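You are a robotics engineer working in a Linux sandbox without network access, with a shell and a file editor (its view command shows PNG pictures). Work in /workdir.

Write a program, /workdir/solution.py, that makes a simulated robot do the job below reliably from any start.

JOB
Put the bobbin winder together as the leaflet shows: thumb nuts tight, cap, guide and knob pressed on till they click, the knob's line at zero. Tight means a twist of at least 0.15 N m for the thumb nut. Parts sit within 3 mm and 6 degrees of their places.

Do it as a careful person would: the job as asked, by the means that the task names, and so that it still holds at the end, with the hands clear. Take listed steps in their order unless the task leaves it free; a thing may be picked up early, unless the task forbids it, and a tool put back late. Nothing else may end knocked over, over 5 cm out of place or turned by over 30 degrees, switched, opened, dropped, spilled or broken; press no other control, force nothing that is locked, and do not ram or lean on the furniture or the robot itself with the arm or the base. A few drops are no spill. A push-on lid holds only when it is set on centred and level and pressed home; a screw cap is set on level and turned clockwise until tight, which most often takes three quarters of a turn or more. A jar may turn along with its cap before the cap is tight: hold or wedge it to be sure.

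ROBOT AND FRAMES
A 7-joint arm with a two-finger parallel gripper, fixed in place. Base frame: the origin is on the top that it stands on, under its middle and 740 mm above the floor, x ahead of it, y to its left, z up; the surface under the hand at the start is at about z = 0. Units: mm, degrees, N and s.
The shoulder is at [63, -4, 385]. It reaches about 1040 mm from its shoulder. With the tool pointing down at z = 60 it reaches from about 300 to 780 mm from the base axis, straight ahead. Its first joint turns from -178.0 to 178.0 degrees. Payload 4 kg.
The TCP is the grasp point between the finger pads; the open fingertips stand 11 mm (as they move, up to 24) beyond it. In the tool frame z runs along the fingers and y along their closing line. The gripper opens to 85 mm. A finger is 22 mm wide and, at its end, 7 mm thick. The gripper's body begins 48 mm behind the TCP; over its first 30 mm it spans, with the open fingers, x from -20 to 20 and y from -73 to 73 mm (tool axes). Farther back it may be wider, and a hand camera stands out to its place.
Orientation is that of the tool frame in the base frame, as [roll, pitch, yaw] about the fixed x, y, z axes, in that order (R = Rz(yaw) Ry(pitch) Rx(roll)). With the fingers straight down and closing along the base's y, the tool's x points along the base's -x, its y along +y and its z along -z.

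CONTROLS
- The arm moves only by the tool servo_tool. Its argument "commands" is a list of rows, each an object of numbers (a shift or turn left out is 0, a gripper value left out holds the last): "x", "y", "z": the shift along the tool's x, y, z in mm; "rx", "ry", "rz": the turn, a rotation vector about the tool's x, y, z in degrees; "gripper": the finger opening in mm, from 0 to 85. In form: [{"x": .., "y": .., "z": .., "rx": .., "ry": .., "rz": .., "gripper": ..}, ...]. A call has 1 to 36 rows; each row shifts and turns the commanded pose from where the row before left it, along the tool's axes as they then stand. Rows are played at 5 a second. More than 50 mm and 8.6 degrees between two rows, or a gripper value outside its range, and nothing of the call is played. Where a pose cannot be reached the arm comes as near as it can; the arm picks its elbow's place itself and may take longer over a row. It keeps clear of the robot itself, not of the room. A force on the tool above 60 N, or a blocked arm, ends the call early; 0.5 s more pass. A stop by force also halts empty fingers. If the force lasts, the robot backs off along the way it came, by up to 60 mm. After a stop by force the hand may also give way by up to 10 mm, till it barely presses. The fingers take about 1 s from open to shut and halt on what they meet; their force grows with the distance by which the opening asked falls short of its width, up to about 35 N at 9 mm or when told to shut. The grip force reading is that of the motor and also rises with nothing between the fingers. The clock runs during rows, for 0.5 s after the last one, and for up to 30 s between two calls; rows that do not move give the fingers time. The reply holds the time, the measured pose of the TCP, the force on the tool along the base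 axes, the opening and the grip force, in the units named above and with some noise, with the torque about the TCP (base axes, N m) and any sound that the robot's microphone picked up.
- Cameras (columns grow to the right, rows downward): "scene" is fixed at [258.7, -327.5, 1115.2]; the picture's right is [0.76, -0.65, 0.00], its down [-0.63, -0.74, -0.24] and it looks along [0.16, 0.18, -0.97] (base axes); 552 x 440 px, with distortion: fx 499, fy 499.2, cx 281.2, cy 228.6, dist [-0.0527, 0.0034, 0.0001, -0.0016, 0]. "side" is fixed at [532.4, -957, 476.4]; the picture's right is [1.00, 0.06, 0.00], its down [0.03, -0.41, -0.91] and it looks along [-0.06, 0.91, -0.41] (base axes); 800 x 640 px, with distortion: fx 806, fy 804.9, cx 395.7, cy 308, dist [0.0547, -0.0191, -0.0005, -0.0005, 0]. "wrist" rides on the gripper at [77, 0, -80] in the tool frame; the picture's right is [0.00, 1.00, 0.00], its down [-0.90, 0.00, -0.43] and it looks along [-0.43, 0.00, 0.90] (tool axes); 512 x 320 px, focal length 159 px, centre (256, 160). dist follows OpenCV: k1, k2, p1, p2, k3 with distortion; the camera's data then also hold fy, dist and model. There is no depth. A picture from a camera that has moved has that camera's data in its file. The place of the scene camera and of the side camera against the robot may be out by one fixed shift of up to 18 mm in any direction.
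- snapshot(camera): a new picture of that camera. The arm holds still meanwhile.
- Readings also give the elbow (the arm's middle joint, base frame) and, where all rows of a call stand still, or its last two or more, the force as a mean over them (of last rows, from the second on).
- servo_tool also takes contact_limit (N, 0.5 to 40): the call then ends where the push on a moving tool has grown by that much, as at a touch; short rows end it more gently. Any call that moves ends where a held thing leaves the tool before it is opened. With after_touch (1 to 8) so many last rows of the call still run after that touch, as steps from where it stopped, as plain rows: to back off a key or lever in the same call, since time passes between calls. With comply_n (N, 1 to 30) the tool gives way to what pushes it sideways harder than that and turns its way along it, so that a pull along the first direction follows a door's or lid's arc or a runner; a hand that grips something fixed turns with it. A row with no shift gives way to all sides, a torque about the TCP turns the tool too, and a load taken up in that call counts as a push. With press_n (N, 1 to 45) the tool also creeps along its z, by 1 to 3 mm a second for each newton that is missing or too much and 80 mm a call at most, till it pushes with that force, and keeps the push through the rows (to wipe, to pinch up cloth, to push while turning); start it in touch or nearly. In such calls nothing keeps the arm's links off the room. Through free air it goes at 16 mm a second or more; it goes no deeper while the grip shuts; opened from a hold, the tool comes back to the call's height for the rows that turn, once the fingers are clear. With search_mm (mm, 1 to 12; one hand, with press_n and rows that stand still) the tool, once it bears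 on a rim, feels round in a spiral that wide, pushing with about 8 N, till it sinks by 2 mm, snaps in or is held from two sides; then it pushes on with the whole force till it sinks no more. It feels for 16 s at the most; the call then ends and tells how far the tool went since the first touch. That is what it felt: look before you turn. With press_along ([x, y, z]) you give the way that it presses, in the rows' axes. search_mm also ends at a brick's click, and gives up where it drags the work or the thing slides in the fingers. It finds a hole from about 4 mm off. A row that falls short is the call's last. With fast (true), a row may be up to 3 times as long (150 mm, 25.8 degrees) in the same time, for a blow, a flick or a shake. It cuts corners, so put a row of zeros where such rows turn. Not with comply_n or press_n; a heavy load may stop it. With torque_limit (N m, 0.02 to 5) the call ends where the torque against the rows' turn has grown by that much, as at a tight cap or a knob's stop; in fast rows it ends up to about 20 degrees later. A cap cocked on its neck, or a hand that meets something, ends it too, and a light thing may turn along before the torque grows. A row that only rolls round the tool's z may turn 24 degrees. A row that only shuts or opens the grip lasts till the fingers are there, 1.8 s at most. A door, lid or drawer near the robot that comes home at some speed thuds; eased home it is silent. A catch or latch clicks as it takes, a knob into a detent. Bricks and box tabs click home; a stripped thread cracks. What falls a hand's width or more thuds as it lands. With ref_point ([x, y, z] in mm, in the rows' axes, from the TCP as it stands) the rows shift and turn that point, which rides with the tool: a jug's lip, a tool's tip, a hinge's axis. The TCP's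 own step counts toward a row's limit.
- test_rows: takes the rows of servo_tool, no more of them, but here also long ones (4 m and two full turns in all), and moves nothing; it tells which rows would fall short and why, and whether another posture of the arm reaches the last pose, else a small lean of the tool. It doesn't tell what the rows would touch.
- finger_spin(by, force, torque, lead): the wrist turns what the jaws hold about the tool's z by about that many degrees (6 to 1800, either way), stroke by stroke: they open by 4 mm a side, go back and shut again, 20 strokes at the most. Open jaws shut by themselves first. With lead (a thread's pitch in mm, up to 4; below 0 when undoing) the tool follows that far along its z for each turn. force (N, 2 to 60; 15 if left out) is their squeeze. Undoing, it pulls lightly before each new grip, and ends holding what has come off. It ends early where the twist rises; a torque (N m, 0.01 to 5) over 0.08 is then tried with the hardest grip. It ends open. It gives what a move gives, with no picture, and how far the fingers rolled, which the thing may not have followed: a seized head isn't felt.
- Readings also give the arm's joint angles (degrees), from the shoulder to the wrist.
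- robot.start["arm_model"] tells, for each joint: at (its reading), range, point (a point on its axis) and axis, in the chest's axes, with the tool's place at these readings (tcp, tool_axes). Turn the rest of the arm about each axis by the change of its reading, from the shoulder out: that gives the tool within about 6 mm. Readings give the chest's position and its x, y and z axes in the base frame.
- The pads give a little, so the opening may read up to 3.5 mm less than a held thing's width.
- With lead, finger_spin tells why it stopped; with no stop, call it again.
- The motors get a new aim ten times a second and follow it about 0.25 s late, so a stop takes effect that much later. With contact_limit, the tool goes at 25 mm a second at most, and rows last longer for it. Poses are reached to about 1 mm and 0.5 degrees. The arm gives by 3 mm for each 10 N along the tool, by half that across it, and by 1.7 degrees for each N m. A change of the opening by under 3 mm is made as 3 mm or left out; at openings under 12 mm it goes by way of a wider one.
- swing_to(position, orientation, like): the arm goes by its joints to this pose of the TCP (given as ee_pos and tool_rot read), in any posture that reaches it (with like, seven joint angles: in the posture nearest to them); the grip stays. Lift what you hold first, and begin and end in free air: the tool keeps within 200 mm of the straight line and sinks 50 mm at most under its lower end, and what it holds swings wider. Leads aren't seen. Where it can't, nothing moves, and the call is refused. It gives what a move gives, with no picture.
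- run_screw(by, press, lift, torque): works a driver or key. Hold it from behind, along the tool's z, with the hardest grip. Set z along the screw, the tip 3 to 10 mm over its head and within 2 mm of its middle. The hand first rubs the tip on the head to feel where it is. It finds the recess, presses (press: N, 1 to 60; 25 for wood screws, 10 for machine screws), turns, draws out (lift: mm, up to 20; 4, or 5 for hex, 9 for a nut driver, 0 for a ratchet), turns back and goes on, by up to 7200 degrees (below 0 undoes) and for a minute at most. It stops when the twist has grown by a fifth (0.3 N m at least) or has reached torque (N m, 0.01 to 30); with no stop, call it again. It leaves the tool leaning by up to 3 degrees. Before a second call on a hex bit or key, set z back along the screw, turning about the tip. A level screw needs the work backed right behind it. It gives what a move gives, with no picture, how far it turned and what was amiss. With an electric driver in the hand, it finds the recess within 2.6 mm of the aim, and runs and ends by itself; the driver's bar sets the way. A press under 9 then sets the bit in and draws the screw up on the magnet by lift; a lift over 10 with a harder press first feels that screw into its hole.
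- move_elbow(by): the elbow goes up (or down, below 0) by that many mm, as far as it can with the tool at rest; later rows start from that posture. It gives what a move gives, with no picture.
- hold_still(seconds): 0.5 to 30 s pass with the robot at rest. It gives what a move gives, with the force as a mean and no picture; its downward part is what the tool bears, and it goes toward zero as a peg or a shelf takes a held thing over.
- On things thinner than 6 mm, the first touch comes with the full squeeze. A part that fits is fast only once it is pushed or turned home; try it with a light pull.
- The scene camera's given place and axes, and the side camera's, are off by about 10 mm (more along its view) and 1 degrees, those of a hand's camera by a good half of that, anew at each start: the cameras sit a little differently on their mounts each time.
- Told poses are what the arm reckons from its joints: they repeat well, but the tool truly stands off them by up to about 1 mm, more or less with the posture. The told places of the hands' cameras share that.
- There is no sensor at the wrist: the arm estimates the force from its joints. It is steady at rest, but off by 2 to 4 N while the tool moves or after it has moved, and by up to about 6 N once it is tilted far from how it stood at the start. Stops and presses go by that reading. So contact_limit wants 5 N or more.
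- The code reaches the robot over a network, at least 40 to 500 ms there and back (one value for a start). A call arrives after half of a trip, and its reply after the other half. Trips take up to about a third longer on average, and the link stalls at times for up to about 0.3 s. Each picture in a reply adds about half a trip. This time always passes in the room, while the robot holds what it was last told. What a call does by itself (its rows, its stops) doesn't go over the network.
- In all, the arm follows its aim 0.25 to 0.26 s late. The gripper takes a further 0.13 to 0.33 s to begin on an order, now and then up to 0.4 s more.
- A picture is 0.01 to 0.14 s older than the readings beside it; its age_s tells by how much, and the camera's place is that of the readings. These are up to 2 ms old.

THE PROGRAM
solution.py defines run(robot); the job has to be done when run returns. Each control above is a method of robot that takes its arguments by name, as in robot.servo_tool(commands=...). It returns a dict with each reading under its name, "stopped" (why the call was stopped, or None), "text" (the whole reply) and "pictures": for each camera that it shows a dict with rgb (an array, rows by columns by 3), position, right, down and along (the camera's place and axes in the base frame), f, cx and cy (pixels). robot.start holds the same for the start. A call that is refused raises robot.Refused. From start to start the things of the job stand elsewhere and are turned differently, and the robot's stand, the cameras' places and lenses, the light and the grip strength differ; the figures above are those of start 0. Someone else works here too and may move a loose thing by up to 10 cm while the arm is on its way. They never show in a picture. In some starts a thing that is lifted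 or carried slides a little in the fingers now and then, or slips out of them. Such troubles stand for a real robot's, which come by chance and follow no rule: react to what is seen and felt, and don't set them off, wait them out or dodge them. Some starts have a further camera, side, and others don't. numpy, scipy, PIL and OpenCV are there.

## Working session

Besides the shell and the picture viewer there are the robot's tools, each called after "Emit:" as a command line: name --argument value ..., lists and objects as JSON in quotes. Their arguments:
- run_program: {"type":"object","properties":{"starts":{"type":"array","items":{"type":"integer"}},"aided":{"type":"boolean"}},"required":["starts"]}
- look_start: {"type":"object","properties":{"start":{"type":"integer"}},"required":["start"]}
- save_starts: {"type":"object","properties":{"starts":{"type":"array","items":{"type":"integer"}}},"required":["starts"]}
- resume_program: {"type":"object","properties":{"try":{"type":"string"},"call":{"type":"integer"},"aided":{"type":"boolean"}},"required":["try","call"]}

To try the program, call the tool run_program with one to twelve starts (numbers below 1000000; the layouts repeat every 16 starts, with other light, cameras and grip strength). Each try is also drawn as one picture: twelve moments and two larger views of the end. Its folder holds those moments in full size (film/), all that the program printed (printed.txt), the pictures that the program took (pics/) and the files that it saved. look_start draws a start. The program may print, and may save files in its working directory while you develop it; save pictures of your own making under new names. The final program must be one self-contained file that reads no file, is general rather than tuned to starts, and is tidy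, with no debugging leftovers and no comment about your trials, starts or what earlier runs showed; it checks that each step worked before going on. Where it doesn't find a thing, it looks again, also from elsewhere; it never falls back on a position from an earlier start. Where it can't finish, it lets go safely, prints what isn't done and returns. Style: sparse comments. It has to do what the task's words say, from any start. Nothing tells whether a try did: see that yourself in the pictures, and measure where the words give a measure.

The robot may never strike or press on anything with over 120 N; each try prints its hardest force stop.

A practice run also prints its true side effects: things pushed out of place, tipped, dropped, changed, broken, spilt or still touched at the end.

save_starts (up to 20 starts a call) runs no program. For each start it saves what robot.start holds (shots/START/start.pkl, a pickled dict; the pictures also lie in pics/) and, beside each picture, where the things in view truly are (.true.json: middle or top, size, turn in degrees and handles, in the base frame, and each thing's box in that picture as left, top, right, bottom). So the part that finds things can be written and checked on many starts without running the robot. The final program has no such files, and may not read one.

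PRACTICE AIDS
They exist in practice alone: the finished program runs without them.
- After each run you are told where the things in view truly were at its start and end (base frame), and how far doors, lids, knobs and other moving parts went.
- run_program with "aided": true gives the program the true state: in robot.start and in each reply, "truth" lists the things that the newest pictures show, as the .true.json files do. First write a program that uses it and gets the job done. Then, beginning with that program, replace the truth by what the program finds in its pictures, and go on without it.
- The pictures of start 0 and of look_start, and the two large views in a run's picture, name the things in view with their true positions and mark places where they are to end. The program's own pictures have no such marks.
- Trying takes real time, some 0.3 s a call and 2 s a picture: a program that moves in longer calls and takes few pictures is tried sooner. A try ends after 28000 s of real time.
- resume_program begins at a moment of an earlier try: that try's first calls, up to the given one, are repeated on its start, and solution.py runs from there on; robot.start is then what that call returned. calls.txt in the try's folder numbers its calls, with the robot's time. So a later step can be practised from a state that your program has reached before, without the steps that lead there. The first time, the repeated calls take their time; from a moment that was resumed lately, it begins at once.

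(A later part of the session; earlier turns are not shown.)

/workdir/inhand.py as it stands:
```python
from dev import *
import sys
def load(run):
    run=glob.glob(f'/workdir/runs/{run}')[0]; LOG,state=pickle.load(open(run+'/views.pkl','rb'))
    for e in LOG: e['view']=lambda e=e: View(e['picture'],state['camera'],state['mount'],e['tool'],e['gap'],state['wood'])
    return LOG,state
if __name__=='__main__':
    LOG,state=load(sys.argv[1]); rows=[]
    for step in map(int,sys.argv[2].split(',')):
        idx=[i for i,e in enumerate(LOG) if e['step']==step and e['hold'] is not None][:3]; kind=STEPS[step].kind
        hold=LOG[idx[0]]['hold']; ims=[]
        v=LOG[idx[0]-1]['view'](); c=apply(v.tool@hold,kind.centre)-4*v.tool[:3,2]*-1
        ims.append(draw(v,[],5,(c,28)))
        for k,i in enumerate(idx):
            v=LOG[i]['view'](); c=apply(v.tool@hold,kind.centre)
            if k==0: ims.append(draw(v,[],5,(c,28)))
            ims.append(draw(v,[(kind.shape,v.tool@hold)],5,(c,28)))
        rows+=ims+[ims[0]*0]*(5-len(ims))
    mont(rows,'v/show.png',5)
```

Emit:
run_program --starts '[241,242,243,244,245,246,247,248,249,250,251,252]'

```text
start 241: the program ran to its end; ended at 1713 s after 829 calls; force stops 0; side effects: none; picture: runs/056_start241/film.png
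truly, at the start (base frame, mm): winder housing middle [527.0, -38.0, 58.0], turned 132.0 degrees; tension base middle [325.0, -24.0, 5.0], turned -119.0 degrees; felt washer middle [298.0, 211.0, 26.0], turned -42.0 degrees; tension disc middle [254.0, 251.0, 26.0], turned -42.0 degrees; tension disc middle [342.0, 170.0, 26.0], turned -42.0 degrees; felt washer middle [387.0, 130.0, 26.0], turned -42.0 degrees; tension spring middle [334.0, 347.0, 8.0], turned -126.0 degrees; stop lever middle [445.0, -131.0, 5.0], turned 179.0 degrees; drive collar middle [672.0, -326.0, 5.0], turned 165.0 degrees; empty bobbin middle [532.0, -237.0, 6.0], turned 66.0 degrees; felt pad middle [303.0, -208.0, 5.0], turned 139.0 degrees; cone holder middle [357.0, -73.0, 21.0], turned 126.0 degrees; quilting thread cone middle [177.0, 388.0, 50.0], turned 175.0 degrees; square mast middle [217.0, 285.0, 89.0], turned -42.0 degrees; eyelet bar middle [517.0, -454.0, 14.0], turned 49.0 degrees; thumb nut middle [292.0, 67.0, 7.0], turned -7.0 degrees
truly, at the end (base frame, mm): winder housing middle [527.0, -38.0, 58.0], turned 132.0 degrees; tension base middle [549.0, -8.0, 59.0], turned -93.0 degrees; felt washer middle [549.0, -7.0, 74.0], turned -94.0 degrees; tension disc middle [549.0, -8.0, 71.0], turned -47.0 degrees; tension disc middle [549.0, -8.0, 68.0], turned -77.0 degrees; felt washer middle [549.0, -8.0, 65.0], turned -63.0 degrees; tension spring middle [549.0, -8.0, 84.0], turned 169.0 degrees; stop lever middle [450.0, 27.0, 69.0], turned 42.0 degrees; drive collar middle [494.0, 58.0, 59.0], turned 87.0 degrees; empty bobbin middle [493.0, 57.0, 70.0], turned 48.0 degrees; felt pad middle [565.0, -128.0, 59.0], turned -166.0 degrees; cone holder middle [565.0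, -128.0, 84.0], turned 121.0 degrees; quilting thread cone middle [564.0, -127.0, 113.0], turned 172.0 degrees; square mast middle [522.0, -79.0, 129.0], turned -48.0 degrees; eyelet bar middle [522.0, -79.0, 198.0], turned -49.0 degrees; thumb nut middle [434.0, 13.0, 81.0], turned -45.0 degrees
left 0 cpu 49

start 242: the program ran to its end; ended at 2062 s after 883 calls; force stops 0; side effects: none; picture: runs/056_start242/film.png
truly, at the start (base frame, mm): winder housing middle [413.0, -109.0, 58.0], turned -42.0 degrees; tension base middle [243.0, -172.0, 5.0], turned 176.0 degrees; felt washer middle [312.0, 186.0, 26.0], turned -42.0 degrees; tension disc middle [267.0, 226.0, 26.0], turned -42.0 degrees; tension disc middle [357.0, 146.0, 26.0], turned -42.0 degrees; felt washer middle [401.0, 106.0, 26.0], turned -42.0 degrees; tension spring middle [315.0, -277.0, 8.0], turned 100.0 degrees; stop lever middle [774.0, -360.0, 5.0], turned 69.0 degrees; drive collar middle [639.0, -101.0, 5.0], turned -43.0 degrees; empty bobbin middle [419.0, -305.0, 6.0], turned 6.0 degrees; felt pad middle [519.0, -15.0, 5.0], turned 137.0 degrees; cone holder middle [434.0, 52.0, 21.0], turned 119.0 degrees; quilting thread cone middle [107.0, 333.0, 50.0], turned -90.0 degrees; square mast middle [230.0, 259.0, 89.0], turned -42.0 degrees; eyelet bar middle [798.0, -189.0, 14.0], turned 114.0 degrees; thumb nut middle [294.0, 41.0, 7.0], turned -74.0 degrees
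truly, at the end (base frame, mm): winder housing middle [413.0, -109.0, 58.0], turned -42.0 degrees; tension base middle [396.0, -141.0, 59.0], turned -166.0 degrees; felt washer middle [394.0, -141.0, 74.0], turned -102.0 degrees; tension disc middle [395.0, -141.0, 71.0], turned -73.0 degrees; tension disc middle [394.0, -141.0, 68.0], turned -102.0 degrees; felt washer middle [395.0, -141.0, 65.0], turned -87.0 degrees; tension spring middle [395.0, -141.0, 84.0], turned 118.0 degrees; stop lever middle [498.0, -165.0, 69.0], turned -132.0 degrees; drive collar middle [457.0, -201.0, 59.0], turned -39.0 degrees; empty bobbin middle [457.0, -200.0, 70.0], turned 54.0 degrees; felt pad middle [367.0, -23.0, 59.0], turned 152.0 degrees; cone holder middle [367.0, -24.0, 84.0], turned 123.0 degrees; quilting thread cone middle [367.0, -23.0, 113.0], turned -102.0 degrees; square mast middle [415.0, -67.0, 129.0], turned -132.0 degrees; eyelet bar middle [414.0, -67.0, 198.0], turned 138.0 degrees; thumb nut middle [511.0, -150.0, 81.0], turned 15.0 degrees
left 0 cpu 100

start 243: the program ran to its end; ended at 2325 s after 1119 calls; force stops 0; side effects: none; picture: runs/056_start243/film.png
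truly, at the start (base frame, mm): winder housing middle [450.0, -81.0, 58.0], turned -46.0 degrees; tension base middle [273.0, -126.0, 5.0], turned 160.0 degrees; felt washer middle [328.0, 220.0, 26.0], turned -47.0 degrees; tension disc middle [287.0, 264.0, 26.0], turned -47.0 degrees; tension disc middle [368.0, 176.0, 26.0], turned -47.0 degrees; felt washer middle [409.0, 132.0, 26.0], turned -47.0 degrees; tension spring middle [458.0, 282.0, 8.0], turned -120.0 degrees; stop lever middle [528.0, 87.0, 5.0], turned -27.0 degrees; drive collar middle [737.0, -209.0, 5.0], turned 125.0 degrees; empty bobbin middle [673.0, -346.0, 6.0], turned -50.0 degrees; felt pad middle [356.0, -233.0, 5.0], turned -74.0 degrees; cone holder middle [527.0, 7.0, 21.0], turned -136.0 degrees; quilting thread cone middle [225.0, 404.0, 50.0], turned 169.0 degrees; square mast middle [253.0, 301.0, 89.0], turned -47.0 degrees; eyelet bar middle [851.0, -151.0, 14.0], turned 180.0 degrees; thumb nut middle [234.0, 29.0, 7.0], turned -82.0 degrees
truly, at the end (base frame, mm): winder housing middle [450.0, -81.0, 58.0], turned -46.0 degrees; tension base middle [430.0, -112.0, 59.0], turned 174.0 degrees; felt washer middle [430.0, -111.0, 74.0], turned -106.0 degrees; tension disc middle [430.0, -112.0, 71.0], turned -61.0 degrees; tension disc middle [429.0, -111.0, 68.0], turned -92.0 degrees; felt washer middle [430.0, -111.0, 65.0], turned -92.0 degrees; tension spring middle [430.0, -112.0, 84.0], turned 43.0 degrees; stop lever middle [531.0, -143.0, 69.0], turned -137.0 degrees; drive collar middle [488.0, -175.0, 59.0], turned 3.0 degrees; empty bobbin middle [488.0, -175.0, 70.0], turned -155.0 degrees; felt pad middle [409.0, 8.0, 59.0], turned -29.0 degrees; cone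 holder middle [410.0, 7.0, 84.0], turned -136.0 degrees; quilting thread cone middle [411.0, 6.0, 113.0], turned 144.0 degrees; square mast middle [455.0, -39.0, 129.0], turned -136.0 degrees; eyelet bar middle [455.0, -39.0, 198.0], turned 134.0 degrees; thumb nut middle [430.0, -111.0, 99.0], turned -152.0 degrees
left 0 cpu 651

start 244: the program ran to its end; ended at 1730 s after 809 calls; force stops 0; side effects: none; picture: runs/056_start244/film.png
truly, at the start (base frame, mm): winder housing middle [431.0, -92.0, 58.0], turned -45.0 degrees; tension base middle [249.0, 28.0, 5.0], turned -46.0 degrees; felt washer middle [303.0, 223.0, 26.0], turned -47.0 degrees; tension disc middle [262.0, 267.0, 26.0], turned -47.0 degrees; tension disc middle [344.0, 179.0, 26.0], turned -47.0 degrees; felt washer middle [385.0, 135.0, 26.0], turned -47.0 degrees; tension spring middle [484.0, 36.0, 8.0], turned 140.0 degrees; stop lever middle [409.0, -305.0, 5.0], turned -78.0 degrees; drive collar middle [658.0, -342.0, 5.0], turned -153.0 degrees; empty bobbin middle [588.0, -174.0, 6.0], turned -18.0 degrees; felt pad middle [381.0, 319.0, 5.0], turned -95.0 degrees; cone holder middle [263.0, -151.0, 21.0], turned 42.0 degrees; quilting thread cone middle [175.0, 379.0, 50.0], turned -75.0 degrees; square mast middle [228.0, 303.0, 89.0], turned -47.0 degrees; eyelet bar middle [802.0, -225.0, 14.0], turned -123.0 degrees; thumb nut middle [171.0, -13.0, 7.0], turned -113.0 degrees
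truly, at the end (base frame, mm): winder housing middle [431.0, -92.0, 58.0], turned -45.0 degrees; tension base middle [411.0, -123.0, 59.0], turned -90.0 degrees; felt washer middle [411.0, -123.0, 74.0], turned -106.0 degrees; tension disc middle [410.0, -123.0, 71.0], turned -60.0 degrees; tension disc middle [410.0, -123.0, 68.0], turned -90.0 degrees; felt washer middle [410.0, -123.0, 65.0], turned -90.0 degrees; tension spring middle [411.0, -122.0, 84.0], turned -24.0 degrees; stop lever middle [512.0, -152.0, 69.0], turned -135.0 degrees; drive collar middle [469.0, -185.0, 59.0], turned 147.0 degrees; empty bobbin middle [470.0, -185.0, 70.0], turned -93.0 degrees; felt pad middle [388.0, -4.0, 59.0], turned -143.0 degrees; cone holder middle [389.0, -3.0, 84.0], turned 73.0 degrees; quilting thread cone middle [389.0, -3.0, 113.0], turned -61.0 degrees; square mast middle [435.0, -50.0, 129.0], turned -135.0 degrees; eyelet bar middle [434.0, -50.0, 198.0], turned -46.0 degrees; thumb nut middle [411.0, -123.0, 99.0], turned 160.0 degrees
left 0 cpu 49

start 245: the program ran to its end; ended at 1621 s after 821 calls; force stops 0; side effects: none; picture: runs/056_start245/film.png
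truly, at the start (base frame, mm): winder housing middle [486.0, -62.0, 58.0], turned 124.0 degrees; tension base middle [426.0, 157.0, 5.0], turned 66.0 degrees; felt washer middle [269.0, 282.0, 26.0], turned -44.0 degrees; tension disc middle [226.0, 323.0, 26.0], turned -44.0 degrees; tension disc middle [313.0, 240.0, 26.0], turned -44.0 degrees; felt washer middle [356.0, 199.0, 26.0], turned -44.0 degrees; tension spring middle [383.0, 279.0, 8.0], turned 18.0 degrees; stop lever middle [509.0, -380.0, 5.0], turned 86.0 degrees; drive collar middle [599.0, 19.0, 5.0], turned -77.0 degrees; empty bobbin middle [374.0, -335.0, 6.0], turned -115.0 degrees; felt pad middle [323.0, 96.0, 5.0], turned 55.0 degrees; cone holder middle [232.0, 219.0, 21.0], turned -173.0 degrees; quilting thread cone middle [26.0, 325.0, 50.0], turned 19.0 degrees; square mast middle [190.0, 358.0, 89.0], turned -44.0 degrees; eyelet bar middle [727.0, -200.0, 14.0], turned 109.0 degrees; thumb nut middle [178.0, 74.0, 7.0], turned -49.0 degrees
truly, at the end (base frame, mm): winder housing middle [486.0, -62.0, 58.0], turned 124.0 degrees; tension base middle [511.0, -36.0, 59.0], turned -50.0 degrees; felt washer middle [511.0, -36.0, 74.0], turned -87.0 degrees; tension disc middle [511.0, -36.0, 71.0], turned -56.0 degrees; tension disc middle [512.0, -36.0, 68.0], turned -101.0 degrees; felt washer middle [511.0, -35.0, 65.0], turned -86.0 degrees; tension spring middle [511.0, -36.0, 84.0], turned -24.0 degrees; stop lever middle [418.0, 13.0, 69.0], turned 33.0 degrees; drive collar middle [465.0, 36.0, 59.0], turned -57.0 degrees; empty bobbin middle [465.0, 37.0, 70.0], turned 84.0 degrees; felt pad middle [510.0, -157.0, 59.0], turned 36.0 degrees; cone holder middle [511.0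, -157.0, 84.0], turned 114.0 degrees; quilting thread cone middle [510.0, -157.0, 113.0], turned -7.0 degrees; square mast middle [474.0, -103.0, 129.0], turned 124.0 degrees; eyelet bar middle [474.0, -103.0, 198.0], turned 123.0 degrees; thumb nut middle [400.0, 1.0, 81.0], turned -95.0 degrees
left 0 cpu 55

start 246: the program ran to its end; ended at 1815 s after 857 calls; force stops 0; side effects: none; picture: runs/056_start246/film.png
truly, at the start (base frame, mm): winder housing middle [613.0, -87.0, 58.0], turned 127.0 degrees; tension base middle [324.0, 316.0, 5.0], turned -138.0 degrees; felt washer middle [286.0, 258.0, 26.0], turned -45.0 degrees; tension disc middle [244.0, 301.0, 26.0], turned -45.0 degrees; tension disc middle [329.0, 216.0, 26.0], turned -45.0 degrees; felt washer middle [371.0, 173.0, 26.0], turned -45.0 degrees; tension spring middle [137.0, 257.0, 8.0], turned -86.0 degrees; stop lever middle [423.0, -332.0, 5.0], turned -80.0 degrees; drive collar middle [536.0, 91.0, 5.0], turned -37.0 degrees; empty bobbin middle [440.0, -270.0, 6.0], turned -113.0 degrees; felt pad middle [372.0, 68.0, 5.0], turned -143.0 degrees; cone holder middle [203.0, 5.0, 21.0], turned -163.0 degrees; quilting thread cone middle [63.0, 284.0, 50.0], turned 76.0 degrees; square mast middle [208.0, 336.0, 89.0], turned -45.0 degrees; eyelet bar middle [699.0, -437.0, 14.0], turned -121.0 degrees; thumb nut middle [290.0, 22.0, 7.0], turned 59.0 degrees
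truly, at the end (base frame, mm): winder housing middle [613.0, -87.0, 58.0], turned 127.0 degrees; tension base middle [637.0, -60.0, 59.0], turned -86.0 degrees; felt washer middle [637.0, -59.0, 74.0], turned -98.0 degrees; tension disc middle [638.0, -60.0, 71.0], turned -54.0 degrees; tension disc middle [637.0, -60.0, 68.0], turned -99.0 degrees; felt washer middle [637.0, -59.0, 65.0], turned -82.0 degrees; tension spring middle [637.0, -60.0, 84.0], turned 105.0 degrees; stop lever middle [541.0, -16.0, 69.0], turned 36.0 degrees; drive collar middle [588.0, 10.0, 59.0], turned -15.0 degrees; empty bobbin middle [587.0, 11.0, 70.0], turned -31.0 degrees; felt pad middle [643.0, -180.0, 59.0], turned 96.0 degrees; cone holder middle [642.0, -180.0, 84.0], turned -126.0 degrees; quilting thread cone middle [643.0, -180.0, 113.0], turned 173.0 degrees; square mast middle [604.0, -128.0, 129.0], turned 127.0 degrees; eyelet bar middle [604.0, -128.0, 198.0], turned 127.0 degrees; thumb nut middle [524.0, -29.0, 81.0], turned 26.0 degrees
left 0 cpu 55

start 247: the program ran to its end; ended at 1678 s after 836 calls; force stops 0; side effects: none; picture: runs/056_start247/film.png
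truly, at the start (base frame, mm): winder housing middle [444.0, 320.0, 58.0], turned -92.0 degrees; tension base middle [558.0, 326.0, 5.0], turned -63.0 degrees; felt washer middle [764.0, 121.0, 26.0], turned -177.0 degrees; tension disc middle [823.0, 124.0, 26.0], turned -177.0 degrees; tension disc middle [704.0, 117.0, 26.0], turned -177.0 degrees; felt washer middle [644.0, 114.0, 26.0], turned -177.0 degrees; tension spring middle [687.0, 26.0, 8.0], turned -47.0 degrees; stop lever middle [2.0, 260.0, 5.0], turned 180.0 degrees; drive collar middle [322.0, 245.0, 5.0], turned 95.0 degrees; empty bobbin middle [283.0, 379.0, 6.0], turned -76.0 degrees; felt pad middle [506.0, 76.0, 5.0], turned -88.0 degrees; cone holder middle [820.0, 328.0, 21.0], turned -102.0 degrees; quilting thread cone middle [607.0, 226.0, 50.0], turned 15.0 degrees; square mast middle [873.0, 127.0, 89.0], turned -177.0 degrees; eyelet bar middle [233.0, 145.0, 14.0], turned -135.0 degrees; thumb nut middle [679.0, 265.0, 7.0], turned 179.0 degrees
truly, at the end (base frame, mm): winder housing middle [444.0, 320.0, 58.0], turned -92.0 degrees; tension base middle [408.0, 314.0, 59.0], turned 160.0 degrees; felt washer middle [407.0, 314.0, 74.0], turned 102.0 degrees; tension disc middle [407.0, 314.0, 71.0], turned 72.0 degrees; tension disc middle [407.0, 313.0, 68.0], turned -48.0 degrees; felt washer middle [408.0, 314.0, 65.0], turned -50.0 degrees; tension spring middle [407.0, 313.0, 84.0], turned -80.0 degrees; stop lever middle [455.0, 219.0, 69.0], turned 178.0 degrees; drive collar middle [402.0, 227.0, 59.0], turned 107.0 degrees; empty bobbin middle [402.0, 227.0, 70.0], turned -93.0 degrees; felt pad middle [479.0, 411.0, 59.0], turned 82.0 degrees; cone holder middle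 [480.0, 411.0, 84.0], turned 30.0 degrees; quilting thread cone middle [480.0, 411.0, 113.0], turned 88.0 degrees; square mast middle [477.0, 346.0, 129.0], turned -93.0 degrees; eyelet bar middle [477.0, 346.0, 198.0], turned -93.0 degrees; thumb nut middle [407.0, 313.0, 99.0], turned -177.0 degrees
left 0 cpu 50

start 248: the program ran to its end; ended at 2191 s after 1024 calls; force stops 0; side effects: none; picture: runs/056_start248/film.png
truly, at the start (base frame, mm): winder housing middle [496.0, -124.0, 58.0], turned 46.0 degrees; tension base middle [255.0, -204.0, 5.0], turned 118.0 degrees; felt washer middle [286.0, 187.0, 26.0], turned -45.0 degrees; tension disc middle [244.0, 230.0, 26.0], turned -45.0 degrees; tension disc middle [329.0, 145.0, 26.0], turned -45.0 degrees; felt washer middle [371.0, 103.0, 26.0], turned -45.0 degrees; tension spring middle [438.0, 3.0, 8.0], turned -111.0 degrees; stop lever middle [391.0, -29.0, 5.0], turned 126.0 degrees; drive collar middle [592.0, -351.0, 5.0], turned -156.0 degrees; empty bobbin middle [319.0, -345.0, 6.0], turned -88.0 degrees; felt pad middle [191.0, -61.0, 5.0], turned 84.0 degrees; cone holder middle [506.0, 38.0, 21.0], turned -74.0 degrees; quilting thread cone middle [329.0, 405.0, 50.0], turned -79.0 degrees; square mast middle [208.0, 265.0, 89.0], turned -45.0 degrees; eyelet bar middle [808.0, -201.0, 14.0], turned 161.0 degrees; thumb nut middle [202.0, 105.0, 7.0], turned 137.0 degrees
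truly, at the end (base frame, mm): winder housing middle [496.0, -124.0, 58.0], turned 46.0 degrees; tension base middle [527.0, -144.0, 59.0], turned 149.0 degrees; felt washer middle [527.0, -143.0, 74.0], turned -105.0 degrees; tension disc middle [528.0, -143.0, 71.0], turned -60.0 degrees; tension disc middle [528.0, -143.0, 68.0], turned -90.0 degrees; felt washer middle [527.0, -143.0, 65.0], turned -74.0 degrees; stop lever middle [555.0, -41.0, 69.0], turned -45.0 degrees; drive collar middle [588.0, -83.0, 59.0], turned 154.0 degrees; empty bobbin middle [589.0, -83.0, 70.0], turned 180.0 degrees; felt pad middle [408.0, -167.0, 59.0], turned 85.0 degrees; cone holder middle [408.0, -167.0, 84.0], turned 31.0 degrees; quilting thread cone middle [407.0, -167.0, 113.0], turned -157.0 degrees; square mast middle [454.0, -121.0, 129.0], turned -135.0 degrees; eyelet bar middle [454.0, -121.0, 198.0], turned -135.0 degrees; thumb nut middle [527.0, -143.0, 99.0], turned 50.0 degrees; thumb nut middle [540.0, -27.0, 81.0], turned -30.0 degrees
left 0 cpu 122

start 249: the program ran to its end; ended at 1632 s after 832 calls; force stops 0; side effects: none; picture: runs/056_start249/film.png
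truly, at the start (base frame, mm): winder housing middle [414.0, -39.0, 58.0], turned -45.0 degrees; tension base middle [513.0, 45.0, 5.0], turned 130.0 degrees; felt washer middle [289.0, 266.0, 26.0], turned -46.0 degrees; tension disc middle [247.0, 309.0, 26.0], turned -46.0 degrees; tension disc middle [331.0, 223.0, 26.0], turned -46.0 degrees; felt washer middle [373.0, 180.0, 26.0], turned -46.0 degrees; tension spring middle [224.0, -106.0, 8.0], turned 36.0 degrees; stop lever middle [308.0, -172.0, 5.0], turned 160.0 degrees; drive collar middle [603.0, -50.0, 5.0], turned 133.0 degrees; empty bobbin middle [499.0, -198.0, 6.0], turned -128.0 degrees; felt pad middle [397.0, 302.0, 5.0], turned 148.0 degrees; cone holder middle [286.0, 114.0, 21.0], turned -157.0 degrees; quilting thread cone middle [173.0, 255.0, 50.0], turned -21.0 degrees; square mast middle [213.0, 345.0, 89.0], turned -46.0 degrees; eyelet bar middle [769.0, -310.0, 14.0], turned 66.0 degrees; thumb nut middle [201.0, -47.0, 7.0], turned -170.0 degrees
truly, at the end (base frame, mm): winder housing middle [414.0, -39.0, 58.0], turned -45.0 degrees; tension base middle [393.0, -70.0, 59.0], turned 115.0 degrees; felt washer middle [393.0, -70.0, 74.0], turned -105.0 degrees; tension disc middle [394.0, -70.0, 71.0], turned -61.0 degrees; tension disc middle [393.0, -70.0, 68.0], turned -106.0 degrees; felt washer middle [393.0, -70.0, 65.0], turned -90.0 degrees; tension spring middle [394.0, -70.0, 84.0], turned 51.0 degrees; stop lever middle [495.0, -98.0, 69.0], turned -135.0 degrees; drive collar middle [453.0, -131.0, 59.0], turned 166.0 degrees; empty bobbin middle [454.0, -132.0, 70.0], turned 157.0 degrees; felt pad middle [371.0, 49.0, 59.0], turned 92.0 degrees; cone holder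 middle [371.0, 49.0, 84.0], turned -172.0 degrees; quilting thread cone middle [372.0, 50.0, 113.0], turned 9.0 degrees; square mast middle [417.0, 3.0, 129.0], turned 45.0 degrees; eyelet bar middle [417.0, 3.0, 198.0], turned 135.0 degrees; thumb nut middle [510.0, -84.0, 81.0], turned -10.0 degrees
left 0 cpu 48

start 250: the program ran to its end; ended at 1782 s after 842 calls; force stops 0; side effects: none; picture: runs/056_start250/film.png
truly, at the start (base frame, mm): winder housing middle [268.0, -164.0, 58.0], turned -92.0 degrees; tension base middle [131.0, -251.0, 5.0], turned -113.0 degrees; felt washer middle [430.0, 202.0, 26.0], turned -84.0 degrees; tension disc middle [424.0, 262.0, 26.0], turned -84.0 degrees; tension disc middle [435.0, 143.0, 26.0], turned -84.0 degrees; felt washer middle [441.0, 83.0, 26.0], turned -84.0 degrees; tension spring middle [132.0, -58.0, 8.0], turned -53.0 degrees; stop lever middle [87.0, -174.0, 5.0], turned 76.0 degrees; drive collar middle [425.0, -30.0, 5.0], turned -62.0 degrees; empty bobbin middle [273.0, -399.0, 6.0], turned -135.0 degrees; felt pad middle [225.0, 64.0, 5.0], turned 148.0 degrees; cone holder middle [351.0, 18.0, 21.0], turned -178.0 degrees; quilting thread cone middle [222.0, 242.0, 50.0], turned -74.0 degrees; square mast middle [419.0, 312.0, 89.0], turned -84.0 degrees; eyelet bar middle [404.0, -200.0, 14.0], turned -80.0 degrees; thumb nut middle [348.0, 254.0, 7.0], turned 94.0 degrees
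truly, at the end (base frame, mm): winder housing middle [268.0, -164.0, 58.0], turned -92.0 degrees; tension base middle [232.0, -171.0, 59.0], turned -30.0 degrees; felt washer middle [231.0, -171.0, 74.0], turned -153.0 degrees; tension disc middle [231.0, -171.0, 71.0], turned -93.0 degrees; tension disc middle [231.0, -171.0, 68.0], turned -153.0 degrees; felt washer middle [232.0, -170.0, 65.0], turned -137.0 degrees; tension spring middle [232.0, -171.0, 84.0], turned 178.0 degrees; stop lever middle [278.0, -265.0, 69.0], turned 178.0 degrees; drive collar middle [226.0, -256.0, 59.0], turned -95.0 degrees; empty bobbin middle [226.0, -256.0, 70.0], turned -137.0 degrees; felt pad middle [304.0, -73.0, 59.0], turned 119.0 degrees; cone holder middle [304.0, -74.0, 84.0], turned 166.0 degrees; quilting thread cone middle [303.0, -73.0, 113.0], turned -161.0 degrees; square mast middle [301.0, -138.0, 129.0], turned 88.0 degrees; eyelet bar middle [301.0, -138.0, 198.0], turned -93.0 degrees; thumb nut middle [300.0, -265.0, 81.0], turned -156.0 degrees
left 0 cpu 87

start 251: the program ran to its end; ended at 1551 s after 787 calls; force stops 0; side effects: none; picture: runs/056_start251/film.png
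truly, at the start (base frame, mm): winder housing middle [451.0, 55.0, 58.0], turned -59.0 degrees; tension base middle [268.0, 140.0, 5.0], turned 76.0 degrees; felt washer middle [232.0, 299.0, 26.0], turned -48.0 degrees; tension disc middle [192.0, 344.0, 26.0], turned -48.0 degrees; tension disc middle [272.0, 254.0, 26.0], turned -48.0 degrees; felt washer middle [312.0, 210.0, 26.0], turned -48.0 degrees; tension spring middle [10.0, 436.0, 8.0], turned 128.0 degrees; stop lever middle [336.0, -148.0, 5.0], turned -175.0 degrees; drive collar middle [571.0, -245.0, 5.0], turned 3.0 degrees; empty bobbin middle [413.0, -206.0, 6.0], turned 35.0 degrees; felt pad middle [166.0, -85.0, 5.0], turned 150.0 degrees; cone holder middle [297.0, 344.0, 21.0], turned -139.0 degrees; quilting thread cone middle [7.0, 269.0, 50.0], turned -23.0 degrees; square mast middle [159.0, 381.0, 89.0], turned -48.0 degrees; eyelet bar middle [710.0, -42.0, 14.0], turned -12.0 degrees; thumb nut middle [158.0, 222.0, 7.0], turned -20.0 degrees
truly, at the end (base frame, mm): winder housing middle [451.0, 55.0, 58.0], turned -59.0 degrees; tension base middle [424.0, 29.0, 59.0], turned 46.0 degrees; felt washer middle [424.0, 29.0, 74.0], turned -105.0 degrees; tension disc middle [424.0, 29.0, 71.0], turned -45.0 degrees; tension disc middle [424.0, 29.0, 68.0], turned -105.0 degrees; tension spring middle [425.0, 30.0, 84.0], turned 114.0 degrees; stop lever middle [516.0, -22.0, 69.0], turned -148.0 degrees; drive collar middle [467.0, -45.0, 59.0], turned -100.0 degrees; empty bobbin middle [467.0, -45.0, 70.0], turned 52.0 degrees; felt pad middle [430.0, 150.0, 59.0], turned -163.0 degrees; cone holder middle [430.0, 151.0, 84.0], turned -167.0 degrees; quilting thread cone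 middle [430.0, 150.0, 113.0], turned -52.0 degrees; square mast middle [464.0, 95.0, 129.0], turned 121.0 degrees; eyelet bar middle [464.0, 95.0, 198.0], turned 121.0 degrees; thumb nut middle [424.0, 29.0, 99.0], turned -121.0 degrees; thumb nut middle [533.0, -12.0, 81.0], turned 60.0 degrees
left 0 cpu 44

start 252: the program ran to its end; ended at 1524 s after 807 calls; force stops 0; side effects: none; picture: runs/056_start252/film.png
truly, at the start (base frame, mm): winder housing middle [438.0, -64.0, 58.0], turned 71.0 degrees; tension base middle [446.0, 364.0, 5.0], turned -159.0 degrees; felt washer middle [251.0, 294.0, 26.0], turned -45.0 degrees; tension disc middle [208.0, 336.0, 26.0], turned -45.0 degrees; tension disc middle [293.0, 251.0, 26.0], turned -45.0 degrees; felt washer middle [336.0, 209.0, 26.0], turned -45.0 degrees; tension spring middle [188.0, 195.0, 8.0], turned -97.0 degrees; stop lever middle [626.0, -135.0, 5.0], turned -99.0 degrees; drive collar middle [585.0, -382.0, 5.0], turned 91.0 degrees; empty bobbin middle [324.0, -259.0, 6.0], turned 9.0 degrees; felt pad middle [240.0, 54.0, 5.0], turned -41.0 degrees; cone holder middle [83.0, 379.0, 21.0], turned 146.0 degrees; quilting thread cone middle [278.0, 478.0, 50.0], turned -75.0 degrees; square mast middle [173.0, 371.0, 89.0], turned -45.0 degrees; eyelet bar middle [724.0, -211.0, 14.0], turned -9.0 degrees; thumb nut middle [130.0, 297.0, 7.0], turned 25.0 degrees
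truly, at the end (base frame, mm): winder housing middle [438.0, -64.0, 58.0], turned 71.0 degrees; tension base middle [474.0, -69.0, 59.0], turned 30.0 degrees; felt washer middle [474.0, -68.0, 74.0], turned -110.0 degrees; tension disc middle [475.0, -69.0, 71.0], turned -50.0 degrees; tension disc middle [474.0, -69.0, 68.0], turned -94.0 degrees; felt washer middle [473.0, -68.0, 65.0], turned -80.0 degrees; tension spring middle [474.0, -69.0, 84.0], turned -162.0 degrees; stop lever middle [456.0, 36.0, 69.0], turned -19.0 degrees; drive collar middle [504.0, 12.0, 59.0], turned -48.0 degrees; empty bobbin middle [505.0, 12.0, 70.0], turned 50.0 degrees; felt pad middle [377.0, -140.0, 59.0], turned -50.0 degrees; cone holder middle [377.0, -140.0, 84.0], turned 157.0 degrees; quilting thread cone middle [377.0, -140.0, 113.0], turned -4.0 degrees; square mast middle [399.0, -79.0, 129.0], turned 160.0 degrees; eyelet bar middle [399.0, -79.0, 198.0], turned -110.0 degrees; thumb nut middle [474.0, -68.0, 99.0], turned 56.0 degrees
left 0 cpu 50
```

```bash
cd /workdir; ls runs | tail -14; OMP_NUM_THREADS=1 timeout 500 python kn.py '056_*'; for s in 242 243 248 250; do echo "== $s"; grep "TROUBLE\|leaning\|hint\|drag\|END" runs/056_start$s/log.txt | cut -c1-120; done; grep -c END runs/056_*/log.txt | tr '\n' ' '
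```

```text
054_start237
055_start236
056_start241
056_start242
056_start243
056_start244
056_start245
056_start246
056_start247
056_start248
056_start249
056_start250
056_start251
056_start252
056_start241 line 0.9@0.7 0.5@0.8 0.5@0.8 -0.3@0.8 0.5@0.9 1.1@1.1 clicks 3 tight 2
056_start242 line -0.7@0.7 -0.4@0.8 -2.0@1.2 -0.5@0.8 -2.9@1.4 -2.1@1.5 clicks 3 tight 2
056_start243 line 0.2@0.8 0.3@0.8 0.1@0.8 0.4@1.1 -0.1@1.1 -0.2@1.2 clicks 3 tight 2
056_start244 line -1.6@0.8 -0.7@0.8 -0.7@1.1 -0.5@1.2 0.9@1.0 0.7@1.0 clicks 3 tight 2
056_start245 line 2.0@0.8 0.9@0.9 0.8@0.9 0.5@0.8 1.9@0.8 0.7@0.9 clicks 3 tight 2
056_start246 line -0.3@0.7 -0.6@1.0 -0.2@1.2 -0.1@1.2 -1.2@1.3 -0.2@1.3 clicks 3 tight 2
056_start247 line -0.5@0.9 -1.0@0.8 -0.4@0.8 -0.2@1.1 0.1@1.2 0.1@1.3 clicks 3 tight 2
056_start248 line 0.4@0.5 0.3@0.7 1.5@0.8 0.1@0.8 0.5@0.9 0.3@1.2 clicks 3 tight 2
056_start249 line 0.6@0.9 0.9@1.3 0.6@1.3 0.8@1.4 0.8@1.3 1.2@1.1 clicks 3 tight 2
056_start250 line 0.2@1.1 1.6@1.3 0.8@0.9 -0.3@1.4 0.6@1.0 clicks 3 tight 2
056_start251 line -0.8@0.8 -1.1@1.1 0.6@1.2 -1.4@1.2 -0.6@1.3 -0.1@1.3 clicks 3 tight 2
056_start252 line -0.2@0.6 -0.2@0.7 -0.1@0.7 -0.8@1.0 1.1@0.9 -0.4@1.1 clicks 3 tight 2
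== 242
   TROUBLE 1583.7 the part slipped out of the fingers
   TROUBLE 1914.9 the part has moved
   leaning 0.03 128
== 243
   TROUBLE 873.7 the part slipped out of the fingers
   TROUBLE 1524.7 the part slipped out of the fingers
   leaning 0.4 6
   TROUBLE 1820.6 it is not where it was seen
   hint cone 0.3 [403. 146.  68.]
   leaning 0.55 3
== 248
   TROUBLE 1601.3 the part slipped out of the fingers
   TROUBLE 1737.8 the part slipped out of the fingers
   drag [-33.  22.   0.] [-0.34 -0.32 -0.88]
   leaning 0.37 64
   drag [-33.  22.   0.] [ 0.34 -0.32 -0.88]
== 250
   TROUBLE 211.8 the part has moved
   leaning 0.03 45
   TROUBLE 1330.4 the part cannot be fitted as it is held
runs/056_start241/log.txt:0 runs/056_start242/log.txt:0 runs/056_start243/log.txt:0 runs/056_start244/log.txt:0 runs/056_start245/log.txt:0 runs/056_start246/log.txt:0 runs/056_start247/log.txt:0 runs/056_start248/log.txt:0 runs/056_start249/log.txt:0 runs/056_start250/log.txt:0 runs/056_start251/log.txt:0 runs/056_start252/log.txt:0 
```

```bash
cd /workdir && cat build.py && python build.py final && wc -l solution.py && python -m py_compile solution.py && awk 'length>120' solution.py | wc -l && grep -n "DBG\|debug\|truth\|open(\|pickle\|imwrite" solution.py | head
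```

```text
import glob,sys,re
def build(tail=None,final=False):
    s='\n\n'.join(open(f).read() for f in sorted(glob.glob('/workdir/src/*.py')))
    if final: s=''.join(l for l in s.splitlines(True) if '#DBG' not in l)
    if tail: s+=open(tail).read()
    compile(s,'solution.py','exec'); open('/workdir/solution.py','w').write(s); print(len(s.splitlines()),'lines')
if __name__=='__main__':
    a=sys.argv[1]
    build(None,True) if a=='final' else build(a)
2454 lines
2454 solution.py
0
```

```bash
cd /workdir && ls && wc -l src/* && cat kf.py kg.py ks.py
```

```text
__pycache__
ba.py
ba0.pkl
build.py
ck.py
dev.py
dg.py
dv.sh
e1.py
e10.py
e11.py
e12.py
e13.py
e2.py
e3.py
e4.py
e5.py
e6.py
e7.py
e8.py
e9.py
ed.py
fake.py
final_a.py
fl.py
guides.pkl
guides2.pkl
inhand.py
kf.py
kg.py
kn.py
ks.py
lg.sh
mont.py
off.py
pd.py
pd2.py
pics
rc.py
resume.txt
runs
shots
show.py
sl.py
sm.py
solution.py
src
src_old1
src_old10
src_old11
src_old2
src_old3
src_old4
src_old5
src_old6
src_old7
src_old8
src_old9
st.py
start0
sv.pkl
t1.py
t10.py
t11.py
t12.py
t13.py
t14.py
t15.py
t16.py
t17.py
t18.py
t19.py
t2.py
t20.py
t21.py
t22.py
t23.py
t24.py
t25.py
t26.py
t27.py
t28.py
t29.py
t3.py
t30.py
t31.py
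t32.py
t33.py
t34.py
t35.py
t36.py
t37.py
t38.py
t39.py
t4.py
t40.py
t41.py
t42.py
t43.py
t5.py
t50.py
t51.py
t52.py
t53.py
t54.py
t55.py
t56.py
t57.py
t58.py
t59.py
t6.py
t60.py
t61.py
t62.py
t63.py
t64.py
t65.py
t66.py
t67.py
t68.py
t69.py
t7.py
t70.py
t71.py
t8.py
t9.py
tail_dev.py
tail_survey.py
tc.sh
tr.py
v
x_check.py
x_flat.py
x_knob.py
x_knob2.py
x_pad.py
x_ref.py
x_survey.py
x_thin.py
x_twist.py
x_under.py
xl.py
xs.py
    86 src/a_base.py
   130 src/b_shapes.py
   139 src/c_models.py
   242 src/d_vision.py
   354 src/e_finding.py
   332 src/f_arm.py
   299 src/g_bench.py
   184 src/h_scout.py
   264 src/i_grasps.py
   435 src/j_job.py
  2465 total
"""kf.py RUNGLOB: offline check of final-build runs from their pictures: knob line, and fit of cap, guide, knob, nuts"""
import sys,glob,json,re
exec(open('/workdir/final_a.py').read())
CAM=frame([77,0,-80],Rotation.from_matrix(np.array([[0,1,0],[-.9,0,-.43],[-.43,0,.9]]).T).as_matrix())
def pics(run):
    out=[]
    for f in sorted(glob.glob(run+'/pics/*_wrist.json'),key=lambda f:int(f.split('/')[-1].split('_')[0])):
        p=json.load(open(f)); p['rgb']=cv2.imread(f[:-4]+'png')[...,::-1]; out.append(p)
    return out
rows=[]
for run in sorted(glob.glob('/workdir/runs/'+sys.argv[1])):
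    P=pics(run); wood=wood_tint(tint_of(P[0]['rgb']))
    mk=lambda p,m,g=85: View(p,CAM,m,camera_pose(p)@inv(CAM),g,wood)
    V=[mk(p,np.eye(4)) for p in P[:26]]
    high=[v for v in V[1:] if v.tool[2,3]>330]
    outline=hull(np.vstack([wood_seen(v) for v in high])); H=find_housing(high,outline)
    close=[v for v in V if norm(v.eye-apply(H,DECK*UP))<240][:7]
    mount,H=calibrate(close,H,np.eye(4))
    late=[mk(p,mount,40) for p in P[-45:]]
    parts=[(s.kind.shape,H@s.seat) for s in STEPS]
    # the last views of the finished winder
    res=[];ims=[]
    top=lambda H:apply(H,[*KNOB_PIN,72.6])
    cand=[v for v in late if v.shows(top(H)+level_grid(14,7),shrink=0).all() and norm(v.eye-top(H))<330]
    got=[]
    for v in sorted(cand,key=lambda v:v.grain(top(H))*norm(v.eye-top(H))/(v.eye-top(H))[2]):
        h,q=refine([v],HOUSING,H,(1.5,1.5,.6,0,0,.5),parts[:14],step=2,pivot=HOUSING.middle)
        x,y=np.meshgrid(np.arange(-26,26,.3),np.arange(26,-26,-.3))
        im=sample(v.rgb,v.project(apply(h,np.stack([x+KNOB_PIN[0],y+KNOB_PIN[1],0*x+72.6],-1)))); g=im.mean(-1)
        zone=(x>-11)&(x<-2.5)&(abs(y)<5); w=np.maximum(g-(g[zone].max()+np.percentile(g[zone],20))/2,0)*zone
        cols=w.sum(0)>0
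        if cols.sum()>18 and np.median(g[np.hypot(x,y)<11])<0.7*g[zone].max() and g[np.hypot(x,y)<11].std()<45:
            yc=(w*y).sum(0)[cols]/w.sum(0)[cols]; res.append(f"{np.degrees(np.arctan(np.polyfit(x[0][cols],yc,1)[0])):.1f}@{v.grain(top(h)):.1f}")
            ims.append(np.clip(im[...,::-1],0,255).astype(np.uint8).copy())
        if len(ims)==4: break
    while len(ims)<4: ims.append(np.zeros((174,174,3),np.uint8))
    cv2.putText(ims[0],run[-3:],(2,14),0,.5,(0,255,255),1)
    rows.append(np.hstack([cv2.resize(i,(174,174)) for i in ims]))
    print(run.split('/')[-1],'housing',H[:3,3].round(),round(heading(H[:,0])),'line',' '.join(res),flush=True)
if len(rows)%2: rows.append(rows[0]*0)
cv2.imwrite('/workdir/v/a.png',np.vstack([np.hstack(rows[i:i+2]) for i in range(0,len(rows),2)]))
"""kg.py RUNGLOB: fitted heights of cap, guide, knob and nuts in the last pictures of final-build runs"""
import sys
src=open('/workdir/kf.py').read(); exec(src[:src.index('rows=[]')])
ims=[]
for run in sorted(glob.glob('/workdir/runs/'+sys.argv[1])):
    P=pics(run); wood=wood_tint(tint_of(P[0]['rgb']))
    mk=lambda p,m,g=85: View(p,CAM,m,camera_pose(p)@inv(CAM),g,wood)
    V=[mk(p,np.eye(4)) for p in P[:26]]
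    high=[v for v in V[1:] if v.tool[2,3]>330]
    outline=hull(np.vstack([wood_seen(v) for v in high])); H=find_housing(high,outline)
    close=[v for v in V if norm(v.eye-apply(H,DECK*UP))<240][:7]
    mount,H=calibrate(close,H,np.eye(4))
    late=[mk(p,mount,50) for p in P[-30:]]
    late=[v for v in late if norm(v.eye-apply(H,DECK*UP))<330]
    H=refine(late[-8:],HOUSING,H,(1.5,1.5,.3,0,0,.5),[(s.kind.shape,H@s.seat) for s in STEPS[:17]],step=2,pivot=HOUSING.middle)[0]
    out=[]
    for i in (6,9,11,12,13):
        s=STEPS[i]; others=[(HOUSING,H)]+[(t.kind.shape,H@t.seat) for t in STEPS[:17] if t is not s]
        seat=H@s.seat; c=apply(seat,s.kind.centre)
        vs=sorted([v for v in late if v.shows(apply(seat,s.kind.core)+3*UP,others[1:],shrink=0).mean()>.6],key=lambda v:v.grain(c))[:6]
        p=best_shift(vs,s.kind.shape,seat,np.arange(-3,12,.5)[:,None]*UP,others)[0]
        p,q=refine(vs,s.kind.shape,p,(.7,.7,1.5,0,0,0),others)
        out.append(f"{s.kind.name} {(inv(seat)@p)[2,3]:+.1f} q{q:.2f}")
    print(run[-3:],' | '.join(out),flush=True)
    pts=apply(H,[[*GUIDE_PIN,75],[*SPINDLE,88],[*PIVOT,85],[*KNOB_PIN,70],[*STUD,100]])
    v=max(late,key=lambda v:v.shows(pts,shrink=0).sum()-v.grain(pts.mean(0))*1.5)
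    u=v.project(pts.mean(0)); im=cv2.getRectSubPix(v.rgb[...,::-1].astype(np.uint8),(230,170),tuple(map(float,u)))
    im=cv2.resize(im,None,fx=1.6,fy=1.6,interpolation=cv2.INTER_CUBIC); cv2.putText(im,run[-3:],(2,14),0,.5,(0,255,255),1); ims.append(im)
while len(ims)%4: ims.append(ims[0]*0)
cv2.imwrite('/workdir/v/a.png',np.vstack([np.hstack(ims[i:i+4]) for i in range(0,len(ims),4)]))
import sys,glob
for run in sorted(glob.glob('/workdir/runs/'+sys.argv[1])):
    L=[l.split() for l in open(run+'/calls.txt')]; T=[float(l[1]) for l in L]; N=[l[3] for l in L]
    lost=[T[i] for i in range(1,len(L)-2) if N[i-1:i+3]==['servo_tool','hold_still','hold_still','snapshot'] and T[i]-T[i-1]>=1.95]
    print(run[-12:],'lost at',lost,'spins',N.count('finger_spin'),'end',T[-1])
```

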